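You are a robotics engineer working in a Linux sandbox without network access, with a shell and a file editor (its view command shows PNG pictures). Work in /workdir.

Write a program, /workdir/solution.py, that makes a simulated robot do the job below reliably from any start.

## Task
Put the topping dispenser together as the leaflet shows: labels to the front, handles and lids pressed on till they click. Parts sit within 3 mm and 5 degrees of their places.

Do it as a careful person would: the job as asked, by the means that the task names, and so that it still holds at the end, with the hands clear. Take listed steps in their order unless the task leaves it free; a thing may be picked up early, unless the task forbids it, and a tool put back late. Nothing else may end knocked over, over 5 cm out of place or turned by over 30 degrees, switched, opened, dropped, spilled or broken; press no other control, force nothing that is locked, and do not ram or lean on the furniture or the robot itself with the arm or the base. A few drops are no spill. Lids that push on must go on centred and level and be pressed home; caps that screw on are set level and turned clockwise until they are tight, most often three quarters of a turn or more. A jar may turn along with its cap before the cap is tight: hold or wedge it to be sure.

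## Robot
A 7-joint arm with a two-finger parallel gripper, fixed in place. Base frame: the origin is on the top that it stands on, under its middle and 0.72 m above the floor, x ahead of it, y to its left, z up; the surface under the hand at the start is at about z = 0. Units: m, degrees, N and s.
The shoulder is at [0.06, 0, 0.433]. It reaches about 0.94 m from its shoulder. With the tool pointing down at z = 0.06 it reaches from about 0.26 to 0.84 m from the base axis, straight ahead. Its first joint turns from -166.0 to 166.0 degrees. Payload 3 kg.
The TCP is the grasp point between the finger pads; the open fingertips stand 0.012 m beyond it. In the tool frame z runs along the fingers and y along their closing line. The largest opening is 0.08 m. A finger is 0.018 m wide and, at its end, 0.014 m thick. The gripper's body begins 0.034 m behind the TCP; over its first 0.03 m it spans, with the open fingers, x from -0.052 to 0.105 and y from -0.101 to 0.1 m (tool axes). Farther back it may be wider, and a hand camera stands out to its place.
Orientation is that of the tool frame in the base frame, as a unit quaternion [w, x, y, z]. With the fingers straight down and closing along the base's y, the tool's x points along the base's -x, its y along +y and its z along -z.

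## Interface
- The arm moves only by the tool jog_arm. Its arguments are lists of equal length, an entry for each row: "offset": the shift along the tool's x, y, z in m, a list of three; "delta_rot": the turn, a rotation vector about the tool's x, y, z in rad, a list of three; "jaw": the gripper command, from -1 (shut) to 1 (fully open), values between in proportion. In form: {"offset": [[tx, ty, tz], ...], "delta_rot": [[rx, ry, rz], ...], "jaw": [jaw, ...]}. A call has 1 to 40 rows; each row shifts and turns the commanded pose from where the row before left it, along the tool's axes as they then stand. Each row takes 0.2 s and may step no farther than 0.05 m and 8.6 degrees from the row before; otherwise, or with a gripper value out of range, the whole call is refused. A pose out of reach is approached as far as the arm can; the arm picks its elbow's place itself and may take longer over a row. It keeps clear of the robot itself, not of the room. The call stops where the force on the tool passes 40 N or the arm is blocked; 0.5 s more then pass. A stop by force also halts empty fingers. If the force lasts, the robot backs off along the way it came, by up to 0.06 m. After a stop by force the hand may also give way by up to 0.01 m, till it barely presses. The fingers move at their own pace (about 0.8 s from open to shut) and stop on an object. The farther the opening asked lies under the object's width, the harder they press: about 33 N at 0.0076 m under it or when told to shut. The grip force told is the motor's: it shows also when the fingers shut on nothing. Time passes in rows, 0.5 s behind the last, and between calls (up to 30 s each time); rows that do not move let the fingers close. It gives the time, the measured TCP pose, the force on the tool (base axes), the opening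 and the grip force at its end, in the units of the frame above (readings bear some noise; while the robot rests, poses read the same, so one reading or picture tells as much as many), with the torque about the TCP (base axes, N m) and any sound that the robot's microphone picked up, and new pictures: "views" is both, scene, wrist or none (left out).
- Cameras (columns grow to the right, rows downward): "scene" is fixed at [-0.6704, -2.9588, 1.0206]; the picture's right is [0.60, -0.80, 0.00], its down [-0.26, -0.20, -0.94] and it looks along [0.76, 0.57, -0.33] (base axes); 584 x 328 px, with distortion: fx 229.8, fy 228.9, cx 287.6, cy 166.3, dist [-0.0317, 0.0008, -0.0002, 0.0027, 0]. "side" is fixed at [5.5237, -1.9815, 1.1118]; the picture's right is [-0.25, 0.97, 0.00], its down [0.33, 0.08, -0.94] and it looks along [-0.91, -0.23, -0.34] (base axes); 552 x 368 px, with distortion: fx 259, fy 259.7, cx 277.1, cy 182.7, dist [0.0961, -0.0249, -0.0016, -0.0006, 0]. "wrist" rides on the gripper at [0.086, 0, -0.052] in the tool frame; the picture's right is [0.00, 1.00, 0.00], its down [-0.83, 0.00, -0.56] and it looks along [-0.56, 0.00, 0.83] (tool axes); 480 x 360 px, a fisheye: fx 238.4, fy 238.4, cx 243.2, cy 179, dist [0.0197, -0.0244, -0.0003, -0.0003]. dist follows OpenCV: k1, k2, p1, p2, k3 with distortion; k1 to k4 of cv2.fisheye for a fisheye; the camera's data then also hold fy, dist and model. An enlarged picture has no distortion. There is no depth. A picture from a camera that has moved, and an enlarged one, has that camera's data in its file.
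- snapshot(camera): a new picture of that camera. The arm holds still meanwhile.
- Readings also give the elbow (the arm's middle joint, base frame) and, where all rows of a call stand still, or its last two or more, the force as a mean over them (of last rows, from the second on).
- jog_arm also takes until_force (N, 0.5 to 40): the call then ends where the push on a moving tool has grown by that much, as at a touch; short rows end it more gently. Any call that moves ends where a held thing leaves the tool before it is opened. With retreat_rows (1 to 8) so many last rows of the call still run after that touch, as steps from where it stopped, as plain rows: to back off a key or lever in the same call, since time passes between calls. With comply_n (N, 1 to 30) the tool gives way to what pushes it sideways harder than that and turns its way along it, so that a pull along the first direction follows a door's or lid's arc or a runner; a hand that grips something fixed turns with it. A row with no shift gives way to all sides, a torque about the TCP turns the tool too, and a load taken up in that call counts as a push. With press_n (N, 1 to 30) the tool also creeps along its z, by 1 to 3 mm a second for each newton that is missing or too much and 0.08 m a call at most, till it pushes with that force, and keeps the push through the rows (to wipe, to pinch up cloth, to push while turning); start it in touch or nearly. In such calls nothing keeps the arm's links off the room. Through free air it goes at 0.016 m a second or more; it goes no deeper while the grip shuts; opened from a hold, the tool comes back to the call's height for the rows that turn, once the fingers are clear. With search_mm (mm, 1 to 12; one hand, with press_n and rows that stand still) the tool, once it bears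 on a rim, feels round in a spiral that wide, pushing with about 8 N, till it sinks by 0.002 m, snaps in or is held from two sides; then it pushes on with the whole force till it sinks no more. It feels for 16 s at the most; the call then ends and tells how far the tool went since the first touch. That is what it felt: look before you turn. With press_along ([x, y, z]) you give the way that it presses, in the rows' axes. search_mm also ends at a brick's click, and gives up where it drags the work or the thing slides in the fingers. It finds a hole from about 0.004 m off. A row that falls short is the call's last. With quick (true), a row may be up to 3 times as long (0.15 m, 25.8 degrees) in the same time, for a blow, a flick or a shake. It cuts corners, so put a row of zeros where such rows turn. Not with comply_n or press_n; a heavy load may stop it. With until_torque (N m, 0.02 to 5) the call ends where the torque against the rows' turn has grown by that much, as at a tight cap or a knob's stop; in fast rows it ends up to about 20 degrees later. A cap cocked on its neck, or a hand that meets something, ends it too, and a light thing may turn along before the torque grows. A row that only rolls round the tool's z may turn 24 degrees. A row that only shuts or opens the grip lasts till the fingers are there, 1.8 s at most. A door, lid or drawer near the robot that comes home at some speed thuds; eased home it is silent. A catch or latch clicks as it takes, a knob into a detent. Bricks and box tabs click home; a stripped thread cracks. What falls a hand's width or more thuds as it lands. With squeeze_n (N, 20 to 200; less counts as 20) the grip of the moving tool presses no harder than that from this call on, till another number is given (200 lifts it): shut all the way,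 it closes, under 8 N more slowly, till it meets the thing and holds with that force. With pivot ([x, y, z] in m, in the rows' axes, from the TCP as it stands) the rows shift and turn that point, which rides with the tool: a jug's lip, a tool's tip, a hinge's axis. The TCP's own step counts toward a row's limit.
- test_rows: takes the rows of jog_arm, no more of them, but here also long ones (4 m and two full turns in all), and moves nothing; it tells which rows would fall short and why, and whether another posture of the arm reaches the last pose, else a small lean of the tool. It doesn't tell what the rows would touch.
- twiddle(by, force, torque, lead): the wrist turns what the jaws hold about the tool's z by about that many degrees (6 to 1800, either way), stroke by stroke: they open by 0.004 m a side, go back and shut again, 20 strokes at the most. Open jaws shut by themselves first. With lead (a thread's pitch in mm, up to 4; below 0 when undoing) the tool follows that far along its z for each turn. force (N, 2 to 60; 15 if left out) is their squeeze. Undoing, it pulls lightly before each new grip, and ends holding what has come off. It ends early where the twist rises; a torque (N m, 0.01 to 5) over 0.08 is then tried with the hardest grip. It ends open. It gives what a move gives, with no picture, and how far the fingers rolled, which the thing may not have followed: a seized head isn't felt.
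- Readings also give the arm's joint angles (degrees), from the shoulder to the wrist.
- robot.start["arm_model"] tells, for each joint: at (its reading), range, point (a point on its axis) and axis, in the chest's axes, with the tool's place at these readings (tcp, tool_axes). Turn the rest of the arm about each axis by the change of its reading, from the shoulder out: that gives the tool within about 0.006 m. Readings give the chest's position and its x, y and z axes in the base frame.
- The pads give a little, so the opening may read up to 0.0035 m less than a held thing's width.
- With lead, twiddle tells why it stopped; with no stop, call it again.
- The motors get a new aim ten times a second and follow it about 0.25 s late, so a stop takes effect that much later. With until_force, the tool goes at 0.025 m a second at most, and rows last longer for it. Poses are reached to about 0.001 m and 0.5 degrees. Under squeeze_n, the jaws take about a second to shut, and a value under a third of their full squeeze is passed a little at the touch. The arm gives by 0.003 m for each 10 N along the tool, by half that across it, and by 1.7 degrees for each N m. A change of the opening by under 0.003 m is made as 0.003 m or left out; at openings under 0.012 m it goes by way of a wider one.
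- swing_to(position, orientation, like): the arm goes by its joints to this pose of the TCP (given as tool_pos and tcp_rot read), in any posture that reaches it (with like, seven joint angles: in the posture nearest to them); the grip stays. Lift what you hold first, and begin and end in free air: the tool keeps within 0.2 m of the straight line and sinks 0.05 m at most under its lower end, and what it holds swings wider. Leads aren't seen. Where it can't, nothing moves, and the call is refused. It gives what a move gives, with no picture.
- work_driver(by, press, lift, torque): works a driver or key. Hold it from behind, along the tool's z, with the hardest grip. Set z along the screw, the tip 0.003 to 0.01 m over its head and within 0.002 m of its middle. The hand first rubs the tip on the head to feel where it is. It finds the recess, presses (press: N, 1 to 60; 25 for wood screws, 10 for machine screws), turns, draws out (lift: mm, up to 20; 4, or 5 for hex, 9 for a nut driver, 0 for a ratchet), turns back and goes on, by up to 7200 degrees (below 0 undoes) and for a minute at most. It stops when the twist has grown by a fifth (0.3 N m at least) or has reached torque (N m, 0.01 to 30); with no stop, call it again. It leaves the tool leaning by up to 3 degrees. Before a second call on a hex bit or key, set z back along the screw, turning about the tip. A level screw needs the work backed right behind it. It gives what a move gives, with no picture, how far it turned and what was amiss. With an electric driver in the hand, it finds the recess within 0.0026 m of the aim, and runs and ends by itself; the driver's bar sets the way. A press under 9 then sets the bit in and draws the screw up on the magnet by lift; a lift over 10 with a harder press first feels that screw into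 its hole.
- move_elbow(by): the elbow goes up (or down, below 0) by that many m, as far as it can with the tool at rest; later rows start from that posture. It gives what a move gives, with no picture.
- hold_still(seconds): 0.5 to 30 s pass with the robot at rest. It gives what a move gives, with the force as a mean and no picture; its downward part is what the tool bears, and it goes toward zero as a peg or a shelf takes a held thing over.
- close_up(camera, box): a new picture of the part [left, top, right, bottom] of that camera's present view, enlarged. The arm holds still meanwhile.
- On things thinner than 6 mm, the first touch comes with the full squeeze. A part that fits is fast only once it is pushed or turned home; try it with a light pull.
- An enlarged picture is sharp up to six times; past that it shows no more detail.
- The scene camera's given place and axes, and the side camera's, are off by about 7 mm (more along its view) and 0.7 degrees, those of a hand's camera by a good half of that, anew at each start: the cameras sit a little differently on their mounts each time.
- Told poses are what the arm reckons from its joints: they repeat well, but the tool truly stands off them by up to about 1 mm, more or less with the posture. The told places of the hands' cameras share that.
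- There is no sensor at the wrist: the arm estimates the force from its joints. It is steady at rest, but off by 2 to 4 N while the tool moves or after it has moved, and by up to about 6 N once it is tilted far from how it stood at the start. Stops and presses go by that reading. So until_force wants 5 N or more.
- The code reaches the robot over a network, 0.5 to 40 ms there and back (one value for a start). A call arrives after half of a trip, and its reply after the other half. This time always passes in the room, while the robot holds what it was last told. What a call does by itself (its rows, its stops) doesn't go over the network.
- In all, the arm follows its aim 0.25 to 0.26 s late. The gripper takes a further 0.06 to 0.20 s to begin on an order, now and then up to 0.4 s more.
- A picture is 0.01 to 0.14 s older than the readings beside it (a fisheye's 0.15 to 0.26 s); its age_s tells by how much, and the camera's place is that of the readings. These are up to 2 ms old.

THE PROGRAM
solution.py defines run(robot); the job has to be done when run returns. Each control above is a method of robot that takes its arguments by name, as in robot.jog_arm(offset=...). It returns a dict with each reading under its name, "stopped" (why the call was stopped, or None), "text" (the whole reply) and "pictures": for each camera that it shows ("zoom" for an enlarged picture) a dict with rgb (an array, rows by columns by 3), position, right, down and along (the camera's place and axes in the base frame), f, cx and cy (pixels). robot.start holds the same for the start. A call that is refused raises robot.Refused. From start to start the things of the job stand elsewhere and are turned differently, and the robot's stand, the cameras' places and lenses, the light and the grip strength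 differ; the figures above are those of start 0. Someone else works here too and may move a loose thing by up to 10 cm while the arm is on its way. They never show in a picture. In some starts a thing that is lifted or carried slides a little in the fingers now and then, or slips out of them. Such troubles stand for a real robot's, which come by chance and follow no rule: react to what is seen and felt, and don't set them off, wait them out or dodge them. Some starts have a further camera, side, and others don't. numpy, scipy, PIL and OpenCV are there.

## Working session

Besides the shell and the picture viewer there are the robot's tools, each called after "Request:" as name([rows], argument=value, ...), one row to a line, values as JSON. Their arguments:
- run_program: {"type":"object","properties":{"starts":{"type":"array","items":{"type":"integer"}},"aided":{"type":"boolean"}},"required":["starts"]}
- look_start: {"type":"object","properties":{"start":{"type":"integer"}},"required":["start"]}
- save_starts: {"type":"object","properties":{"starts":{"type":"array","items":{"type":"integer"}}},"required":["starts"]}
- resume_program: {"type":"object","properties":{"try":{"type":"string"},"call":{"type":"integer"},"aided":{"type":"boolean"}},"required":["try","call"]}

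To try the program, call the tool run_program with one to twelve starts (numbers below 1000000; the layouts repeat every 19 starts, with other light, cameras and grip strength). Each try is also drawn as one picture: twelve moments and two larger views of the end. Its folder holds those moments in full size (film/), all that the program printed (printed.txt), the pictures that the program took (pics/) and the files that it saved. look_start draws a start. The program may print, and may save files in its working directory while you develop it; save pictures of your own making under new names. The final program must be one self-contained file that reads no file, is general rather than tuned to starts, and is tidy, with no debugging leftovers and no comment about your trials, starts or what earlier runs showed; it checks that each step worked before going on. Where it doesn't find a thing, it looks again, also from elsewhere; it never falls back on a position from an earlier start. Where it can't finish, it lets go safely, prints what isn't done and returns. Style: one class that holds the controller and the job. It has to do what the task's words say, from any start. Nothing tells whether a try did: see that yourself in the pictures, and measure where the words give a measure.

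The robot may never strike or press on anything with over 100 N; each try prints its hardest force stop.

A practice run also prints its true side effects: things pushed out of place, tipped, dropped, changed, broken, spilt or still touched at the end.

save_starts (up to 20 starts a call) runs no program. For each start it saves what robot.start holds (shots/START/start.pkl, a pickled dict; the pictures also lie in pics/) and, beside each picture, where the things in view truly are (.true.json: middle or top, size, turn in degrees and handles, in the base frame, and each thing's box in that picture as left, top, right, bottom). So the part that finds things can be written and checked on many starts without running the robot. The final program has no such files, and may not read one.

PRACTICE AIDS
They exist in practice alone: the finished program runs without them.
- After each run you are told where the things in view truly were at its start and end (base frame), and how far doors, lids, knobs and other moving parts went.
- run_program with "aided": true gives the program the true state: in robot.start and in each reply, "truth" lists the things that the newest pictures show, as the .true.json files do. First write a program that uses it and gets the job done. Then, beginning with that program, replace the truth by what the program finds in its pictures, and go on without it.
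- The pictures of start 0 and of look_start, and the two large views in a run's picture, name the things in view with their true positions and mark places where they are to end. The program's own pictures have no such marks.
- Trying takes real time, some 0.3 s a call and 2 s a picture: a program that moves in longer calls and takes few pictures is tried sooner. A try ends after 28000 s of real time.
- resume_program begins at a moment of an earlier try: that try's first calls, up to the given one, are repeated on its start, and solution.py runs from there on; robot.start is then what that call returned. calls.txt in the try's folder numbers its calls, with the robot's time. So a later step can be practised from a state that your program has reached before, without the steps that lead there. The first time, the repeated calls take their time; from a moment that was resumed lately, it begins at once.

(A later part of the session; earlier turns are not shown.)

```bash
cd /workdir; wc -l src/*; cat dev/lg.sh
```

```text
   59 src/a_head.py
   30 src/b_init.py
  202 src/c_geom.py
  111 src/d_shapes.py
  111 src/e_fit.py
  142 src/f_find.py
  162 src/g_plan.py
  245 src/h_look.py
  209 src/i_grasp.py
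  164 src/j_act.py
 1435 total
#!/bin/bash
# lg.sh run [pattern] : short view of the logs
for d in /workdir/runs/$1_start${3:-*}; do echo "== $d"; grep -v " pic \|None stopped in row" $d/log.txt | grep -E "${2:-ERROR|push|press|ROUTE|astray|REFUSED|swing off|Trace|Error|missing|\*}" | cut -c6-${W:-190}; done
```

```bash
cd /workdir; cat src/a_head* src/b_init* src/c_geom*
```

```text
"""Assembles the topping dispenser with one arm and its wrist camera."""
import itertools
from types import SimpleNamespace

import cv2
import numpy as np
from scipy import ndimage
from scipy.spatial import ConvexHull
from scipy.spatial.transform import Rotation

MM = 0.001


class DispenserJob:
    """Controller and job. Poses are 4x4 matrices in the base frame, in metres and degrees."""

    CELL = 0.004
    BLOCKED = 150
    DOWN = np.diag([-1.0, 1.0, -1.0, 1.0])
    LENS = np.array([[0.0, -0.8270, -0.5622, 0.086],
                     [1.0, 0.0, 0.0, 0.0],
                     [0.0, -0.5622, 0.8270, -0.052],
                     [0.0, 0.0, 0.0, 1.0]])

    # Boxes round each kind of thing: x, y and z limits in mm, and a turn about x in degrees.
    BOUNDS = {
        "stand": [(-105, 105, -40, 63, 0, 105, 0), (-105, 105, -63, 63, 0, 9, 0)],
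        "leaflet": [(-212, 212, -86, -76, -48, 260, -30), (-212, 212, 0, 97, 0, 160, 0)],
        "robot": [(-200, 68, -150, 200, 0, 100, 0), (-150, 78, -35, 35, 100, 520, 0),
                  (-150, 62, -62, 62, 100, 520, 0), (-150, 35, -90, 90, 100, 520, 0)],
        "chute": [(-28, 28, -28, 28, 28, 84, 0), (-22, 22, -22, 22, 0, 28, 0)],
        "wheel": [(-20, 20, -16, 30, -18, 18, 0), (-6, 6, -39, 39, -6, 6, 0)],
        "handle": [(-16, 16, -10, 10, -16, 16, 0)],
        "hopper": [(-28, 28, -28, 28, 0, 95, 0)],
        "lid": [(-28, 28, -28, 28, 0, 10, 0), (-9, 9, -9, 9, 10, 26, 0)],
    }
    # The parts in the leaflet's order. onto, place (mm), way and depth (mm) tell what each goes onto,
    # where, from which side and how far in. twins gives the axis and the step (degrees) of the turns
    # that leave it the same, period the same for its outline. patch is the height and radius (mm) of
    # its patch of colour. rests lists which of its directions may point up on the table: the first
    # as it is to be fitted.
    PARTS = {
        "chute": SimpleNamespace(
            colours=("black", "black"), onto="stand", place=(0, 2.65, 77), way=(0, 0, -1), depth=28,
            twins=("z", 180), period=90, patch=(48, 34), rests=[(0, 0, 1), (1, 0, 0), (0, 1, 0), (0, 0, -1)]),
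        "wheel": SimpleNamespace(
            colours=("red", "red"), onto="chute", place=(0, -7, 53), way=(0, 0, -1), depth=49,
            twins=("y", 1), period=180, patch=(18, 24), rests=[(0, 0, 1)]),
        "handle": SimpleNamespace(
            colours=("white", "white"), onto="wheel", place=(0, -36.3, 0), way=(0, 1, 0), depth=13,
            twins=("y", 1), period=180, patch=(12, 17), rests=[(0, 0, 1), (0, -1, 0), (0, 1, 0)]),
        "hopper": SimpleNamespace(
            colours=("green", "orange"), onto="chute", place=(0, 0, 74), way=(0, 0, -1), depth=10,
            twins=("z", 360), period=90, patch=(50, 36), rests=[(0, 0, 1), (1, 0, 0), (0, 0, -1)]),
        "lid": SimpleNamespace(
            colours=("black", "black"), onto="hopper", place=(0, 0, 88.5), way=(0, 0, -1), depth=6.5,
            twins=("z", 90), period=90, patch=(10, 32), rests=[(0, 0, 1), (0, 0, -1), (0.62, 0, -0.78)]),
    }

    def __init__(self, robot):
        self.robot = robot
        self.heard = ""
        self.jaw = 1.0
        self.note(robot.start)
        arm = robot.start["arm_model"]
        chest = np.array(robot.start["chest position"])
        self.joint_points = np.array(arm["point"]) + chest
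        self.joint_axes = np.array(arm["axis"]) / np.linalg.norm(arm["axis"], axis=1, keepdims=True)
        self.joint_zero = np.radians(arm["at"])
        self.joint_range = np.radians(arm["range"])
        self.joint_range[3, 1] += np.radians(7)  # the arm gains this much by swinging its elbow out
        self.tool_zero = self.tool.copy()
        self.shoulder = self.joint_points[1]
        self.wide = self.read_picture(robot.start["pictures"]["wrist"])
        self.mount = np.eye(4)

        self.shapes = self.make_shapes()
        self.stand = None
        self.things = [self.thing("robot", None, self.shift(*self.shoulder[:2]))]
        self.held = None
        self.grip = None
        self.width = 0.0
        self.colours = self.PARTS["hopper"].colours
        self.table = None

    @staticmethod
    def thing(kind, colour, pose):
        return SimpleNamespace(kind=kind, colour=colour, pose=pose, slot=None, labelled=kind != "hopper", view=None)

    # ------------------------------------------------------------------ poses

    @staticmethod
    def shift(x=0.0, y=0.0, z=0.0):
        pose = np.eye(4)
        pose[:3, 3] = x, y, z
        return pose

    @staticmethod
    def turn(axis, degrees):
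        pose = np.eye(4)
        pose[:3, :3] = Rotation.from_euler(axis, degrees, degrees=True).as_matrix()
        return pose

    @staticmethod
    def screw(step):
        """The pose given by a shift and a rotation vector."""
        pose = np.eye(4)
        pose[:3, :3] = Rotation.from_rotvec(step[3:]).as_matrix()
        pose[:3, 3] = step[:3]
        return pose

    @staticmethod
    def between(a, b):
        """The shift and rotation vector that lead from a to b, in the axes of a."""
        step = np.linalg.solve(a, b)
        return np.r_[step[:3, 3], Rotation.from_matrix(step[:3, :3]).as_rotvec()]

    @classmethod
    def gap(cls, a, b):
        """Distance and angle between two poses."""
        step = cls.between(a, b)
        return np.linalg.norm(step[:3]), np.degrees(np.linalg.norm(step[3:]))

    @staticmethod
    def apply(pose, points):
        return points @ pose[:3, :3].T + pose[:3, 3]

    def tool_pose(self, place, yaw, tilt=0.0):
        """Fingers down, the camera looking toward yaw; a positive tilt lifts the camera's side."""
        return self.shift(*place) @ self.turn("z", yaw) @ self.DOWN @ self.turn("y", tilt)

    def to_polar(self, pose):
        """Radius, bearing and height about the first joint, the wrist's twist and its lean."""
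        x, y = pose[:2, 3] - self.shoulder[:2]
        bearing = np.degrees(np.arctan2(y, x))
        upright = Rotation.from_matrix((pose @ self.DOWN)[:3, :3])
        quat = upright.as_quat()
        yaw = np.degrees(2 * np.arctan2(quat[2], quat[3]))
        lean = (Rotation.from_euler("z", -yaw, degrees=True) * upright).as_rotvec(degrees=True)
        twist = (yaw - bearing + 135) % 360 - 135
        return np.array([np.hypot(x, y), bearing, pose[2, 3], twist, lean[0], lean[1]])

    def from_polar(self, polar):
        radius, bearing, height, twist, lean_x, lean_y = polar
        lean = self.screw(np.radians([0, 0, 0, lean_x, lean_y, 0]))
        return (self.shift(*self.shoulder[:2], height) @ self.turn("z", bearing)
                @ self.shift(radius) @ self.turn("z", twist) @ lean @ self.DOWN)

    # ------------------------------------------------------------- kinematics

    def forward(self, angles):
        """Tool poses, joint points and joint axes for rows of joint angles in radians."""
        frame = np.tile(np.eye(4), (len(angles), 1, 1))
        points, axes = [], []
        for point, axis, change in zip(self.joint_points, self.joint_axes,
                                       (angles - self.joint_zero).T):
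            points.append(frame[:, :3, :3] @ point + frame[:, :3, 3])
            axes.append(frame[:, :3, :3] @ axis)
            joint = np.tile(np.eye(4), (len(angles), 1, 1))
            joint[:, :3, :3] = Rotation.from_rotvec(change[:, None] * axis).as_matrix()
            joint[:, :3, 3] = point - joint[:, :3, :3] @ point
            frame = frame @ joint
        return frame @ self.tool_zero, np.stack(points, 1), np.stack(axes, 1)

    def postures(self, poses):
        """Elbow-up joint angles for the poses, and the room left to the limits (degrees)."""
        poses = np.array(poses)
        polar = np.array([self.to_polar(pose) for pose in poses])
        angles = np.radians(np.tile([0.0, 15, 0, 125, 0, 40, 0], (len(poses), 1)))
        angles[:, 0] = np.radians(polar[:, 1])
        angles[:, 6] = -np.radians(polar[:, 3])
        low, high = self.joint_range.T
        for index in range(50):
            tool, points, axes = self.forward(angles)
            turn = poses[:, :3, :3] @ tool[:, :3, :3].transpose(0, 2, 1)
            error = np.c_[poses[:, :3, 3] - tool[:, :3, 3],
                          0.3 * Rotation.from_matrix(turn).as_rotvec()]
            jacobian = np.concatenate([np.cross(axes, tool[:, None, :3, 3] - points), 0.3 * axes], 2)
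            inverse = jacobian @ np.linalg.inv(jacobian.transpose(0, 2, 1) @ jacobian + 4e-4 * np.eye(6))
            ease = -0.2 * angles * [0, 0, 1, 0, 0.5, 0, 0] * (index < 40)
            error -= np.einsum("nij,ni->nj", jacobian, ease)
            step = np.einsum("nij,nj->ni", inverse, error) + ease
            angles = np.clip(angles + np.clip(step, -0.25, 0.25), low, high)
        room = np.degrees(np.minimum(angles - low, high - angles)) * [1, 1, 1, 2, 1, 1, 0.5]
        room = np.minimum(room.min(1), np.degrees(angles[:, 3]) - 35)
        reached = np.linalg.norm(error, axis=1) < MM
        return angles, np.where(reached, room, -1.0)

    # ----------------------------------------------------------------- motion

    def note(self, reply):
        """Takes in the readings of a reply."""
        w, x, y, z = reply["tcp_rot"]
        self.reading = reply
        self.tool = self.shift(*reply["tool_pos"])
        self.tool[:3, :3] = Rotation.from_quat([x, y, z, w]).as_matrix()
        self.force = np.array(reply.get("mean force", reply["wrist_force"]))
        self.heard += str(reply.get("heard", ""))
        if "heard" in reply["text"] or reply["stopped"]: self.log("  *", reply.get("heard"), str(reply["stopped"])[:90], self.force)  #D

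    def jog(self, path, rest=0, **options):
        """Runs through the poses and then rests for some rows. False if the arm was stopped."""
        path = [self.tool, *path]
        rows = [self.between(a, b) for a, b in zip(path, path[1:])] + [np.zeros(6)] * rest
        for first in range(0, len(rows), 40):
            batch = np.array(rows[first:first + 40])
            self.note(self.robot.jog_arm(offset=batch[:, :3].tolist(), delta_rot=batch[:, 3:].tolist(),
                                         jaw=[self.jaw] * len(batch), **options))
            if self.reading["stopped"]:
                return False
        return True

    def move(self, path, rest=0, **options):
        if not self.jog(path, rest, **options):
            raise RuntimeError("the arm was stopped")

    def line(self, start, goal, step=0.02):
        distance, angle = self.gap(start, goal)
        count = int(max(distance / step, angle / 6)) + 1
        whole = self.between(start, goal)
        return [start @ self.screw(whole * (index + 1) / count) for index in range(count)]

    def arc(self, start, goal, stride=None):
        """A path round the base: rows that start and end gently, or a few long strides."""
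        a, b = self.to_polar(start), self.to_polar(goal)
        span = np.abs(b - a)
        length = np.linalg.norm([span[0], np.radians(span[1]) * max(a[0], b[0]), span[2]])
        angle = np.linalg.norm([abs(b[1] + b[3] - a[1] - a[3]), span[4], span[5]])
        count = int(1.6 * max(length / 0.045, angle / 8, span[3] / 12)) + 1
        shares = 0.5 - 0.5 * np.cos(np.pi * np.arange(1, count + 1) / count)
        if stride:
            shares = np.linspace(0, 1, int(length / stride) + 2)[1:]
        return [self.from_polar(a + (b - a) * share) for share in shares]

    def settle(self, goal, within=0.3 * MM):
        """Steps to the goal until the readings agree with it."""
        for _ in range(4):
            distance, angle = self.gap(self.tool, goal)
            if distance < within and angle < 0.15 + within * 200:
                return True
            self.move(self.line(self.tool, goal), rest=3)
        return self.gap(self.tool, goal)[0] < within + MM

    def set_jaw(self, opening):
        """Opens or shuts the fingers to an opening in metres."""
        self.jaw = float(np.clip(opening / 0.04 - 1, -1, 1))
        self.jog([], rest=4)

    # --------------------------------------------------------------- pictures

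    def read_picture(self, picture):
        pose = self.shift(*picture["position"])
        axes = np.column_stack([picture["right"], picture["down"], picture["along"]])
        pose[:3, :3] = Rotation.from_matrix(axes).as_matrix()
        return SimpleNamespace(rgb=picture["rgb"], told=pose, f=picture["f"],
                               centre=np.array([picture["cx"], picture["cy"]]) - 0.5,
                               dist=picture["dist"] if picture.get("model") == "fisheye" else None,
                               tool=self.tool.copy(), opening=self.reading["grip_width"])

    def snapshot(self):
        return self.read_picture(self.robot.snapshot(camera="wrist")["pictures"]["wrist"])

    def close_up(self, points):
        """An enlarged picture that holds the points."""
        wide = SimpleNamespace(**{**vars(self.wide), "told": self.tool @ self.LENS})
        pixels = self.project(wide, points)
        size = np.array(self.wide.rgb.shape[1::-1])
        low, high = np.clip(pixels.min(0), 0, size), np.clip(pixels.max(0), 0, size)
        half = np.clip((high - low) / 2, 38, 150)
        middle = np.clip((low + high) / 2, half, size - half)
        box = [int(value) for value in (*(middle - half), *(middle + half))]
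        return self.coarser(self.read_picture(self.robot.close_up(camera="wrist", box=box)["pictures"]["zoom"]), points)

    def coarser(self, view, points):
        """The view with no more pixels for each millimetre than the shapes are true to."""
        factor = 4.0 / MM * np.linalg.norm(points.mean(0) - self.eye(view)) / view.f
        if factor < 0.95:
            view.rgb = cv2.resize(view.rgb, None, fx=factor, fy=factor, interpolation=cv2.INTER_AREA)
            view.f, view.centre = view.f * factor, (view.centre + 0.5) * factor - 0.5
        return view

    def project(self, view, points):
        camera = view.told @ self.mount
        local = (points - camera[:3, 3]) @ camera[:3, :3]
        if view.dist is None:
            return view.centre + view.f * local[..., :2] / np.maximum(local[..., 2:], 1e-3)
        radius = np.linalg.norm(local[..., :2], axis=-1, keepdims=True) + 1e-9
        angle = np.minimum(np.arctan2(radius, local[..., 2:]), 1.4)
        bent = angle * np.polyval([*view.dist[::-1], 1], angle ** 2)
        return view.centre + view.f * bent * local[..., :2] / radius
```

```bash
cd /workdir; cat src/d_shapes* src/e_fit* src/f_find*
```

```text
    # ----------------------------------------------------------------- shapes

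    @staticmethod
    def block(xs, ys, zs):
        return np.array(list(itertools.product(xs, ys, zs)), float)

    @staticmethod
    def lathe(profile, axis=2, sides=24, at=(0, 0, 0)):
        """Corners of a round solid with the profile [(place along the axis, radius), ...]."""
        angles = np.arange(sides) * 2 * np.pi / sides
        rings = np.array([[radius * np.cos(angle), radius * np.sin(angle), place]
                          for place, radius in profile for angle in angles])
        return np.roll(rings, axis + 1, 1) + at

    @classmethod
    def tube(cls, outer, inner, zs):
        """The four walls of a square tube."""
        walls = [cls.block(xs, (-outer, outer), zs) for xs in ((-outer, -inner), (inner, outer))]
        return walls + [cls.block((-inner, inner), ys, zs) for ys in ((-outer, -inner), (inner, outer))]

    @staticmethod
    def make_shape(solids, spacing):
        """Faces and edge samples of a union of convex solids whose corners are given in mm."""
        hulls = [ConvexHull(corners * MM) for corners in solids]
        faces = [np.unique(hull.equations.round(7), axis=0) for hull in hulls]
        rows = []
        for hull in hulls:
            for facet, corner in np.argwhere(hull.neighbors > np.arange(hull.nsimplex)[:, None]):
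                normals = hull.equations[[facet, hull.neighbors[facet, corner]], :3]
                a, b = hull.points[np.delete(hull.simplices[facet], corner)]
                length = np.linalg.norm(b - a)
                count = max(1, round(length / (spacing * MM)))
                if normals[0] @ normals[1] < 0.9999:
                    rows += [[*(a + (b - a) * (index + 0.5) / count), *((b - a) / length),
                              *normals.ravel(), length / count] for index in range(count)]
        rows = np.array(rows)
        for shares in ((1, 1), (1, -0.6), (-0.6, 1)):
            probes = rows[:, :3] + 0.1 * MM * (shares[0] * rows[:, 6:9] + shares[1] * rows[:, 9:12])
            buried = [(probes @ face[:, :3].T + face[:, 3]).max(1) < -1e-6 for face in faces]
            rows = rows[~np.any(buried, 0)]
        corners = np.vstack(solids) * MM
        return SimpleNamespace(faces=faces, points=rows[:, :3], tangents=rows[:, 3:6],
                               normals=rows[:, 6:12].reshape(-1, 2, 3), lengths=rows[:, 12],
                               corners=corners[ConvexHull(corners).vertices],
                               middle=(corners.min(0) + corners.max(0)) / 2)

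    def make_shapes(self):
        """The things, turned as in the finished dispenser, whose front is toward -y."""
        block, lathe, tube = self.block, self.lathe, self.tube
        plate = (97.3, 104.5)
        stand = [block((-105, 105), (-63, 63), (0.8, 8)), block((-105, 105), (55, 63), (8, 97.3)),
                 block((-105, 105), (-37.5, -19.8), plate), block((-105, 105), (25.1, 63), plate)]
        stand += [block(xs, (-19.8, 25.1), plate) for xs in ((-105, -72.5), (-27.5, 27.5), (72.5, 105))]
        stand += [block((x - 30, x + 30), (-39.7, -37.5), (82.3, 104.5)) for x in (-50, 50)]
        stand += [lathe([(8, 36), (9, 36)], sides=48, at=(x, -5, 0)) for x in (-50, 50)]
        chute = tube(28, 25, (29, 49)) + [block(xs, (-28, 28), (49, 83.8)) for xs in ((-28, -25), (25, 28))]
        chute += [np.array([[sx * x, sy * y, z] for y in (25, 28) for x, z in
                            ((25, 49), (4.4, 49), (4.4, 80.8), (7.2, 83.8), (25, 83.8))])
                  for sx in (-1, 1) for sy in (-1, 1)]
        chute += [np.vstack([block((-22, 22), (-22, 22), (18, 28)), block((-16, 16), (-16, 16), [0])]),
                  block((-28, 28), (-28, 28), (28, 29))]
        vane = block((0, 20), (-15.6, 29.5), (-0.8, 0.8))
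        wheel = [self.apply(self.turn("y", angle), vane) for angle in range(0, 360, 60)]
        wheel += [lathe(profile, 1, 16) for profile in (
            [(-39, 3), (-38, 4), (38, 4), (39, 3)], [(-26.1, 6.5), (-23.2, 6.5)], [(-15.6, 7), (29.5, 7)])]
        hopper = tube(28, 25, (11, 95)) + [block((-24.8, 24.8), (-24.8, 24.8), (0, 10)),
                                           block((-28, 28), (-28, 28), (10, 11))]
        lid = [block((-28, 28), (-28, 28), (7.2, 9.8)), block((-24.8, 24.8), (-24.8, 24.8), (0, 7.2)),
               lathe([(9.8, 9), (23.8, 9), (25.7, 7.1)])]
        handle, core = (self.make_shape([lathe([(-9.9, 14), (-8, 16.1), (end, 16.1)], 1, 32)], 4) for end in (9.9, 7.7))
        bore = self.make_shape([lathe([(y - 0.1, radius), (y, radius)], 1, 16) for y, radius in ((9.9, 5.9), (8, 4.15))], 4)
        for key in ("points", "tangents", "normals", "lengths"):
            setattr(handle, key, np.concatenate([getattr(handle, key), getattr(bore, key)]))
        handle.faces = core.faces
        leaflet = [np.vstack([block((-210, 210), (-96, -94), [0]), block((-210, 210), (56, 58), [265])])]
        return {"leaflet": self.make_shape(leaflet, 10),
                "stand": self.make_shape(stand, 6), "chute": self.make_shape(chute, 3),
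                "wheel": self.make_shape(wheel, 3), "hopper": self.make_shape(hopper, 3),
                "lid": self.make_shape(lid, 3), "handle": handle}

    def blocked(self, shape, pose, points, eye):
        """Which of the points the shape hides from the eye."""
        back = np.linalg.inv(pose)
        points, eye = self.apply(back, points), self.apply(back, eye)
        hidden = np.zeros(len(points), bool)
        for face in shape.faces:
            near = points @ face[:, :3].T + face[:, 3] + 0.05 * MM
            far = face[:, :3] @ eye + face[:, 3] + 0.05 * MM
            share = near / np.where(near == far, 1e-12, near - far)
            enter = np.where(near > 0, np.where(far > 0, 2, share), 0).max(1)
            hidden |= enter < np.where(far > 0, share, 1).min(1, where=near <= 0, initial=1)
        return hidden

    @staticmethod
    def hand_boxes(opening):
        """The hand as boxes (x, y and z limits in mm, tool frame); the first six are its fingers."""
        gap = opening / MM / 2
        fingers = [((-half, half), sorted((side * gap, side * (gap + thick))), zs) for side in (-1, 1)
                   for half, thick, zs in ((9.5, 15, (-9, 12)), (10.5, 22, (-20, -9)), (11, 27, (-34, -20)))]
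        return np.array(fingers + [
            ((-22, 22), (-101, 101), (-60, -34)), ((-32, 32), (-101, 101), (-110, -55)),
            ((-52, -28), (-25, 25), (-85, -40)), ((-48, 48), (-48, 48), (-260, -110)),
            ((30, 90), (-15, 15), (-110, -60)), ((68, 105), (-22, 22), (-75, -34))], float)

    def hand(self, view):
        """The fingers and the hand's body as a screen in the view."""
        if not hasattr(view, "hand"):
            solids = [self.block(*box) for box in self.hand_boxes(view.opening)[:8]]
            view.hand = [(self.make_shape(solids, 100), view.tool)]
        return view.hand

    # ------------------------------------------------------------ model fitting

    def eye(self, view):
        return (view.told @ self.mount)[:3, 3]

    @staticmethod
    def in_frame(view, pixels, border=3):
        inside = ((pixels > border) & (pixels < np.array(view.rgb.shape[1::-1]) - border - 1)).all(-1)
        return inside if view.dist is None else inside & (np.linalg.norm(pixels - view.centre, axis=-1) < 1.1 * view.f)

    @staticmethod
    def sample(image, pixels):
        flat = np.asarray(pixels, np.float32).reshape(len(pixels), -1, 2)
        values = cv2.remap(image, flat, None, cv2.INTER_LINEAR, borderMode=cv2.BORDER_REPLICATE)
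        return values.reshape(pixels.shape[:-1] + image.shape[2:])

    @staticmethod
    def tones(view):
        """The picture, smoothed and with its dark tones lifted."""
        if not hasattr(view, "tones"):
            view.tones = cv2.GaussianBlur((view.rgb.astype(np.float32) / 255 + 0.02) ** 0.7, (0, 0), 0.8)
        return view.tones

    def hidden(self, view, points, screens):
        """Which of the points lie outside the picture or behind one of the (shape, pose) screens."""
        hidden = ~self.in_frame(view, self.project(view, points))
        for shape, pose in screens:
            hidden[~hidden] = self.blocked(shape, pose, points[~hidden], self.eye(view))
        return hidden

    def edges(self, view, shape, pose, screens=()):
        """The edge samples in view: their indices, their normals in the picture and their weights."""
        eye = self.apply(np.linalg.inv(pose), self.eye(view))
        rays = eye - shape.points
        rays /= np.linalg.norm(rays, axis=1, keepdims=True)
        facing = np.einsum("nkj,nj->nk", shape.normals, rays)
        outline = (facing > 0).sum(1) == 1
        crease = (facing > 0.1).all(1) & (np.prod(shape.normals, 1).sum(1) < 0.8)
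        index = np.flatnonzero(outline | crease)
        index = index[~self.hidden(view, self.apply(pose, shape.points[index]), [(shape, pose), *screens])]
        ends = [self.project(view, self.apply(pose, shape.points[index] + way * shape.tangents[index]))
                for way in (-MM / 2, MM / 2)]
        along = ends[1] - ends[0]
        scale = np.linalg.norm(along, axis=1) + 1e-9
        weights = shape.lengths[index] / MM * scale * np.where(outline[index], 1, 0.5)
        return index, along[:, ::-1] * [1, -1] / scale[:, None], weights

    def find_edges(self, view, pixels, normals, reach):
        """For each pixel, how far along its normal the picture has an edge, and how clear that is."""
        steps = np.arange(-np.ceil(1.5 * reach) - 2, np.ceil(1.5 * reach) + 3)
        line = pixels[:, None] + steps[:, None] * normals[:, None]
        side = (normals[:, ::-1] * [1, -1])[:, None]
        profile = sum(self.sample(self.tones(view), line + way * side) for way in (-2, 0, 2)) / 3
        slope = np.linalg.norm(profile[:, 2:] - profile[:, :-2], axis=2)
        before, middle, after = slope[:, :-2], slope[:, 1:-1], slope[:, 2:]
        places = steps[2:-2] + 0.5 * (before - after) / np.minimum(before - 2 * middle + after, -1e-9)
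        clarity = np.where((middle >= before) & (middle > after), middle ** 2 / (middle ** 2 + 0.04 ** 2), 0)
        best = np.argmax(clarity * middle ** 0.25 * np.exp(-0.5 * np.minimum((places / reach) ** 2, 50)), 1)
        rows = np.arange(len(pixels))
        return np.where(clarity[rows, best] > 0, places[rows, best], 0), clarity[rows, best]

    def fit(self, shape, pose, views, spread, screens=(), reach=(8, 5, 3, 2, 1.5, 1.5), axes=None,
            mount_spread=None, start=None):
        """Fits the pose to the edges in the views; returns it and the share of its edges that agree.

        spread tells how far it may shift (mm) and turn (degrees) about its middle in the given axes.
        With mount_spread, the camera's place on the hand is fitted too.
        """
        frame = self.shift(*self.apply(pose, shape.middle))
        frame[:3, :3] = np.eye(3) if axes is None else axes[:3, :3]
        local, mount = np.linalg.solve(frame, pose), self.mount
        units = np.tile(np.repeat([MM, np.radians(1)], 3), 2)
        spread = np.r_[spread, np.zeros(6) if mount_spread is None else mount_spread] * units
        free = np.flatnonzero(spread)

        def place(state):
            self.mount = mount @ self.screw(state[6:])
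            return frame @ self.screw(state[:6]) @ local

        def pixels(state, view, index):
            return self.project(view, self.apply(place(state), shape.points[index]))

        state, agree, total = np.zeros(12), 0.0, 0.0
        if start is not None:
            state[free] = self.between(frame, start @ np.linalg.inv(local))[free]
        for width in reach:
            slopes, misses, weights, agree, total = [], [], [], 0.0, 0.0
            for view in views:
                index, normals, weight = self.edges(view, shape, place(state), [*screens, *self.hand(view)])
                if len(index) == 0:
                    continue
                base = pixels(state, view, index)
                miss, clarity = self.find_edges(view, base, normals, width)
                slopes.append(np.stack([((pixels(state + 1e-5 * np.eye(12)[k], view, index) - base) * normals).sum(1)
                                        for k in free], 1) / 1e-5)
                misses.append(miss)
                pixel = np.linalg.norm(frame[:3, 3] - self.eye(view)) / view.f / MM
                weights.append(weight * clarity * (0.1 if mount_spread is None else min(1, 300 * pixel ** 2 / weight.sum())))
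                agree += weight @ (clarity / (1 + (miss / 1.4) ** 4))
                total += weight.sum()
            if not slopes:
                break
            slope, miss, weight = np.vstack(slopes), np.concatenate(misses), np.concatenate(weights)
            step = np.zeros(len(free))
            for _ in range(4):
                robust = weight / (1 + ((miss - slope @ step) / (0.4 * width)) ** 2) ** 2 / (0.4 * width) ** 2
                step = np.linalg.solve(slope.T * robust @ slope + np.diag(spread[free] ** -2.0),
                                       slope.T * robust @ miss - state[free] / spread[free] ** 2)
            state[free] += step
        return place(state), agree / max(total, 1e-9)

    # ---------------------------------------------------------------- finding

    @staticmethod
    def grain(image, blur):
        """Edge strength, from 0 to 1, times the cosine and sine of twice the edge's direction."""
        dx, dy = (cv2.Sobel(image, cv2.CV_32F, *order) / 4 for order in ((1, 0), (0, 1)))
        field = np.dstack([(dx * dx - dy * dy).sum(2), 2 * (dx * dy).sum(2)])
        field /= np.linalg.norm(field, axis=2, keepdims=True) + 0.12 ** 2
        return cv2.GaussianBlur(field, (0, 0), blur) * max(1.0, 0.7 * blur)

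    @staticmethod
    def doubled(normals):
        return np.c_[normals[:, 0] ** 2 - normals[:, 1] ** 2, 2 * normals[:, 0] * normals[:, 1]]

    def scan(self, shape, poses, views, span, step, screens=(), ways=np.eye(3)[:2]):
        """Slides each pose over a grid along two ways; the best of each, best first, with its score."""
        ticks = np.arange(-round(span / step), round(span / step) + 1) * step
        grid = np.array(list(itertools.product(ticks, ticks)))
        middle = self.apply(poses[0], shape.middle)
        fields = [self.grain(self.tones(view), max(0.6, 0.5 * step * view.f / np.linalg.norm(middle - self.eye(view))))
                  for view in views]
        found = []
        for pose in poses:
            score, total = np.zeros(len(grid)), 1e-9
            for view, field in zip(views, fields):
                index, normals, weights = self.edges(view, shape, pose, [*screens, *self.hand(view)])
                if len(index) < 5:
                    continue
                marks = np.cumsum(weights)
                few = np.searchsorted(marks, (np.arange(60) + 0.5) / 60 * marks[-1])
                points = self.apply(pose, shape.points[index[few]])
                pixels = self.project(view, points)
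                slopes = np.stack([self.project(view, points + way * MM) - pixels for way in ways], 1) / MM
                values = self.sample(field, pixels[:, None] + grid @ slopes)
                score += np.einsum("ngk,nk->g", values, self.doubled(normals[few])) * marks[-1] / 60
                total += marks[-1]
            found.append((score.max() / total, self.shift(*grid[score.argmax()] @ ways) @ pose))
        return sorted(found, key=lambda entry: -entry[0])

    def match(self, shape, poses, views, span, step, screens=(), spread=(5, 5, 0, 0, 0, 8), axes=None,
              ways=np.eye(3)[:2], tries=3, shakes=0):
        """The best fit from a scan round the poses, and the share of its edges that agree."""
        middle = self.apply(poses[0], shape.middle)
        first = max(2, *(step * view.f / np.linalg.norm(middle - self.eye(view)) for view in views))
        reach = np.maximum(first * np.array([1, 0.7, 0.5, 0.3, 0.2, 0]), 1.5)
        fits = [self.fit(shape, pose, views, spread, screens, reach, axes)
                for _, pose in self.scan(shape, poses, views, span, step, screens, ways)[:tries]]
        return self.shake(shape, *max(fits, key=lambda entry: entry[1]), views, spread, screens, axes, shakes)

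    def shake(self, shape, pose, score, views, spread, screens=(), axes=None, count=12):
        """Fits anew from poses close by, since an edge is easily taken for its neighbour."""
        frame = self.shift(*self.apply(pose, shape.middle))
        frame[:3, :3] = np.eye(3) if axes is None else axes[:3, :3]
        sizes = np.minimum(spread, [3.2, 3.2, 3.2, 1.5, 1.5, 1.5]) * np.repeat([MM, np.radians(1)], 3)
        for index in range(count):
            shares = 2 * ((index + 1) * np.sqrt([2, 3, 5, 7, 11, 13]) % 1) - 1
            start = frame @ self.screw(sizes * shares) @ np.linalg.solve(frame, pose)
            other, agree = self.fit(shape, pose, views, spread, screens, (3, 2, 1.5, 1.5), axes, start=start)
            if agree > score:
                pose, score = other, agree
        return pose, score

    def level(self, height):
        """A grid of points over the table within reach, at a height."""
        xs, ys = np.arange(-0.3, 1.0, self.CELL), np.arange(-1.0, 1.0, self.CELL)
        return np.dstack([*np.meshgrid(xs, ys), np.full((len(ys), len(xs)), height)])

    def seen(self, view, cells, screens):
        coarse = cells[::3, ::3]
        seen = ~self.hidden(view, coarse.reshape(-1, 3), [*screens, *self.hand(view)])
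        seen = cv2.erode(seen.reshape(coarse.shape[:2]).astype(np.float32), np.ones((3, 3)))
        return cv2.resize(seen, cells.shape[1::-1], interpolation=cv2.INTER_NEAREST)

    def peaks(self, score, apart, count):
        """Rows and columns of the highest local maxima."""
        tops = np.argwhere((score == ndimage.maximum_filter(score, int(2 * apart / self.CELL) + 1)) & (score > 0))
        return [tuple(top) for top in tops[np.argsort(-score[tuple(tops.T)])[:count]]]

    def sweep(self, shape, heights, views, count):
        """Likely poses of a large upright thing, by its level edges at the given heights."""
        layers = []
        for height in heights:
            cells = self.level(height)
            seen = [self.seen(view, cells, [])[..., None] for view in views]
            field = sum(share * self.grain(self.sample(self.tones(view), self.project(view, cells)), 1.0)
                        for view, share in zip(views, seen)) / (sum(seen) + 0.5)
            level = np.flatnonzero((np.abs(shape.points[:, 2] - height) < MM / 10))
            layers.append((np.pad(field, ((70, 70), (70, 70), (0, 0))), level[::len(level) // 50 + 1]))
        rows, columns = cells.shape[:2]
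        best, best_yaw = np.zeros((2, rows, columns), np.float32)
        for yaw in np.arange(0, 360, 2.5):
            turn, score = self.turn("z", yaw), np.zeros((rows, columns), np.float32)
            for field, index in layers:
                offsets = np.rint(self.apply(turn, shape.points[index]) / self.CELL).astype(int) + 70
                ways = -self.doubled(self.apply(turn, shape.tangents[index])).astype(np.float32)
                for (x, y, _), way in zip(offsets, ways):
                    score += cv2.transform(field[y:y + rows, x:x + columns], way[None])
            best_yaw[score > best] = yaw
            best = np.maximum(best, score)
        return [self.shift(*cells[top][:2]) @ self.turn("z", best_yaw[top]) for top in self.peaks(best, 0.02, count)]

    @staticmethod
    def likeness(view, colour):
        """For each pixel, how much it looks like the colour; for black and white, on a log scale."""
        rgb = view.rgb.astype(np.float32) / 255
        if colour in ("black", "white"):
            return np.log(rgb.max(2) + 0.08) * -1 if colour == "black" else np.log(rgb.min(2) + 0.25) * 2
        hue, saturation, value = cv2.split(cv2.cvtColor(rgb, cv2.COLOR_RGB2HSV))
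        middle, width, least = {"red": (0, 11, 0.5), "orange": (23, 12, 0.5), "green": (120, 35, 0.25)}[colour]
        return ((np.abs((hue - middle + 180) % 360 - 180) < width) & (saturation > least) & (value > 0.12)).astype(np.float32)

    def spots(self, colour, height, radius, views, screens, count):
        """Places where a patch of the colour stands out from what is round it."""
        cells = self.level(height)
        ticks = np.arange(-16, 17) * self.CELL
        away = np.hypot(*np.meshgrid(ticks, ticks))
        inner, ring = (mask / np.float32(mask.sum()) for mask in
                       (away < 0.85 * radius, (away > 1.3 * radius) & (away < 1.3 * radius + 0.016)))
        votes, count_seen = 0, 0.3
        for view in views:
            seen = self.seen(view, cells, screens)
            patch = self.sample(self.likeness(view, colour), self.project(view, cells))
            votes = votes + seen * np.clip(cv2.filter2D(patch, -1, inner - ring), 0, 0.8)
            count_seen = count_seen + seen
        reach = np.linalg.norm(cells[..., :2] - self.shoulder[:2], axis=2)
        score = cv2.GaussianBlur(votes / count_seen * (reach > 0.13) * (reach < 0.92), (0, 0), 1)
        return [(cells[top], score[top]) for top in self.peaks(score - 0.08, 0.025, count)]

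    def tint(self, view, shape, pose, colour):
        """From 0 to 1, how well the picture's colour inside the shape's outline suits the colour."""
        outline = cv2.convexHull(np.rint(self.project(view, self.apply(pose, shape.corners))).astype(np.int32))
        mask = cv2.fillConvexPoly(np.zeros(view.rgb.shape[:2], np.uint8), outline, 1)
        if mask.sum() < 10:
            return 0.0
        ring = cv2.dilate(mask, np.ones((int(0.5 * mask.sum() ** 0.5) + 3,) * 2)) > mask
        likeness = self.likeness(view, colour)
        if colour in ("black", "white"):
            contrast = np.median(likeness[mask > 0]) - np.median(likeness[ring])
            inside = np.median(view.rgb[mask > 0], 0) + 40
            return float(np.clip(contrast / 0.3, 0, 1) * (inside.max() < 1.45 * inside.min()))
        return float(min(1, likeness[mask > 0].mean() / 0.5))
```

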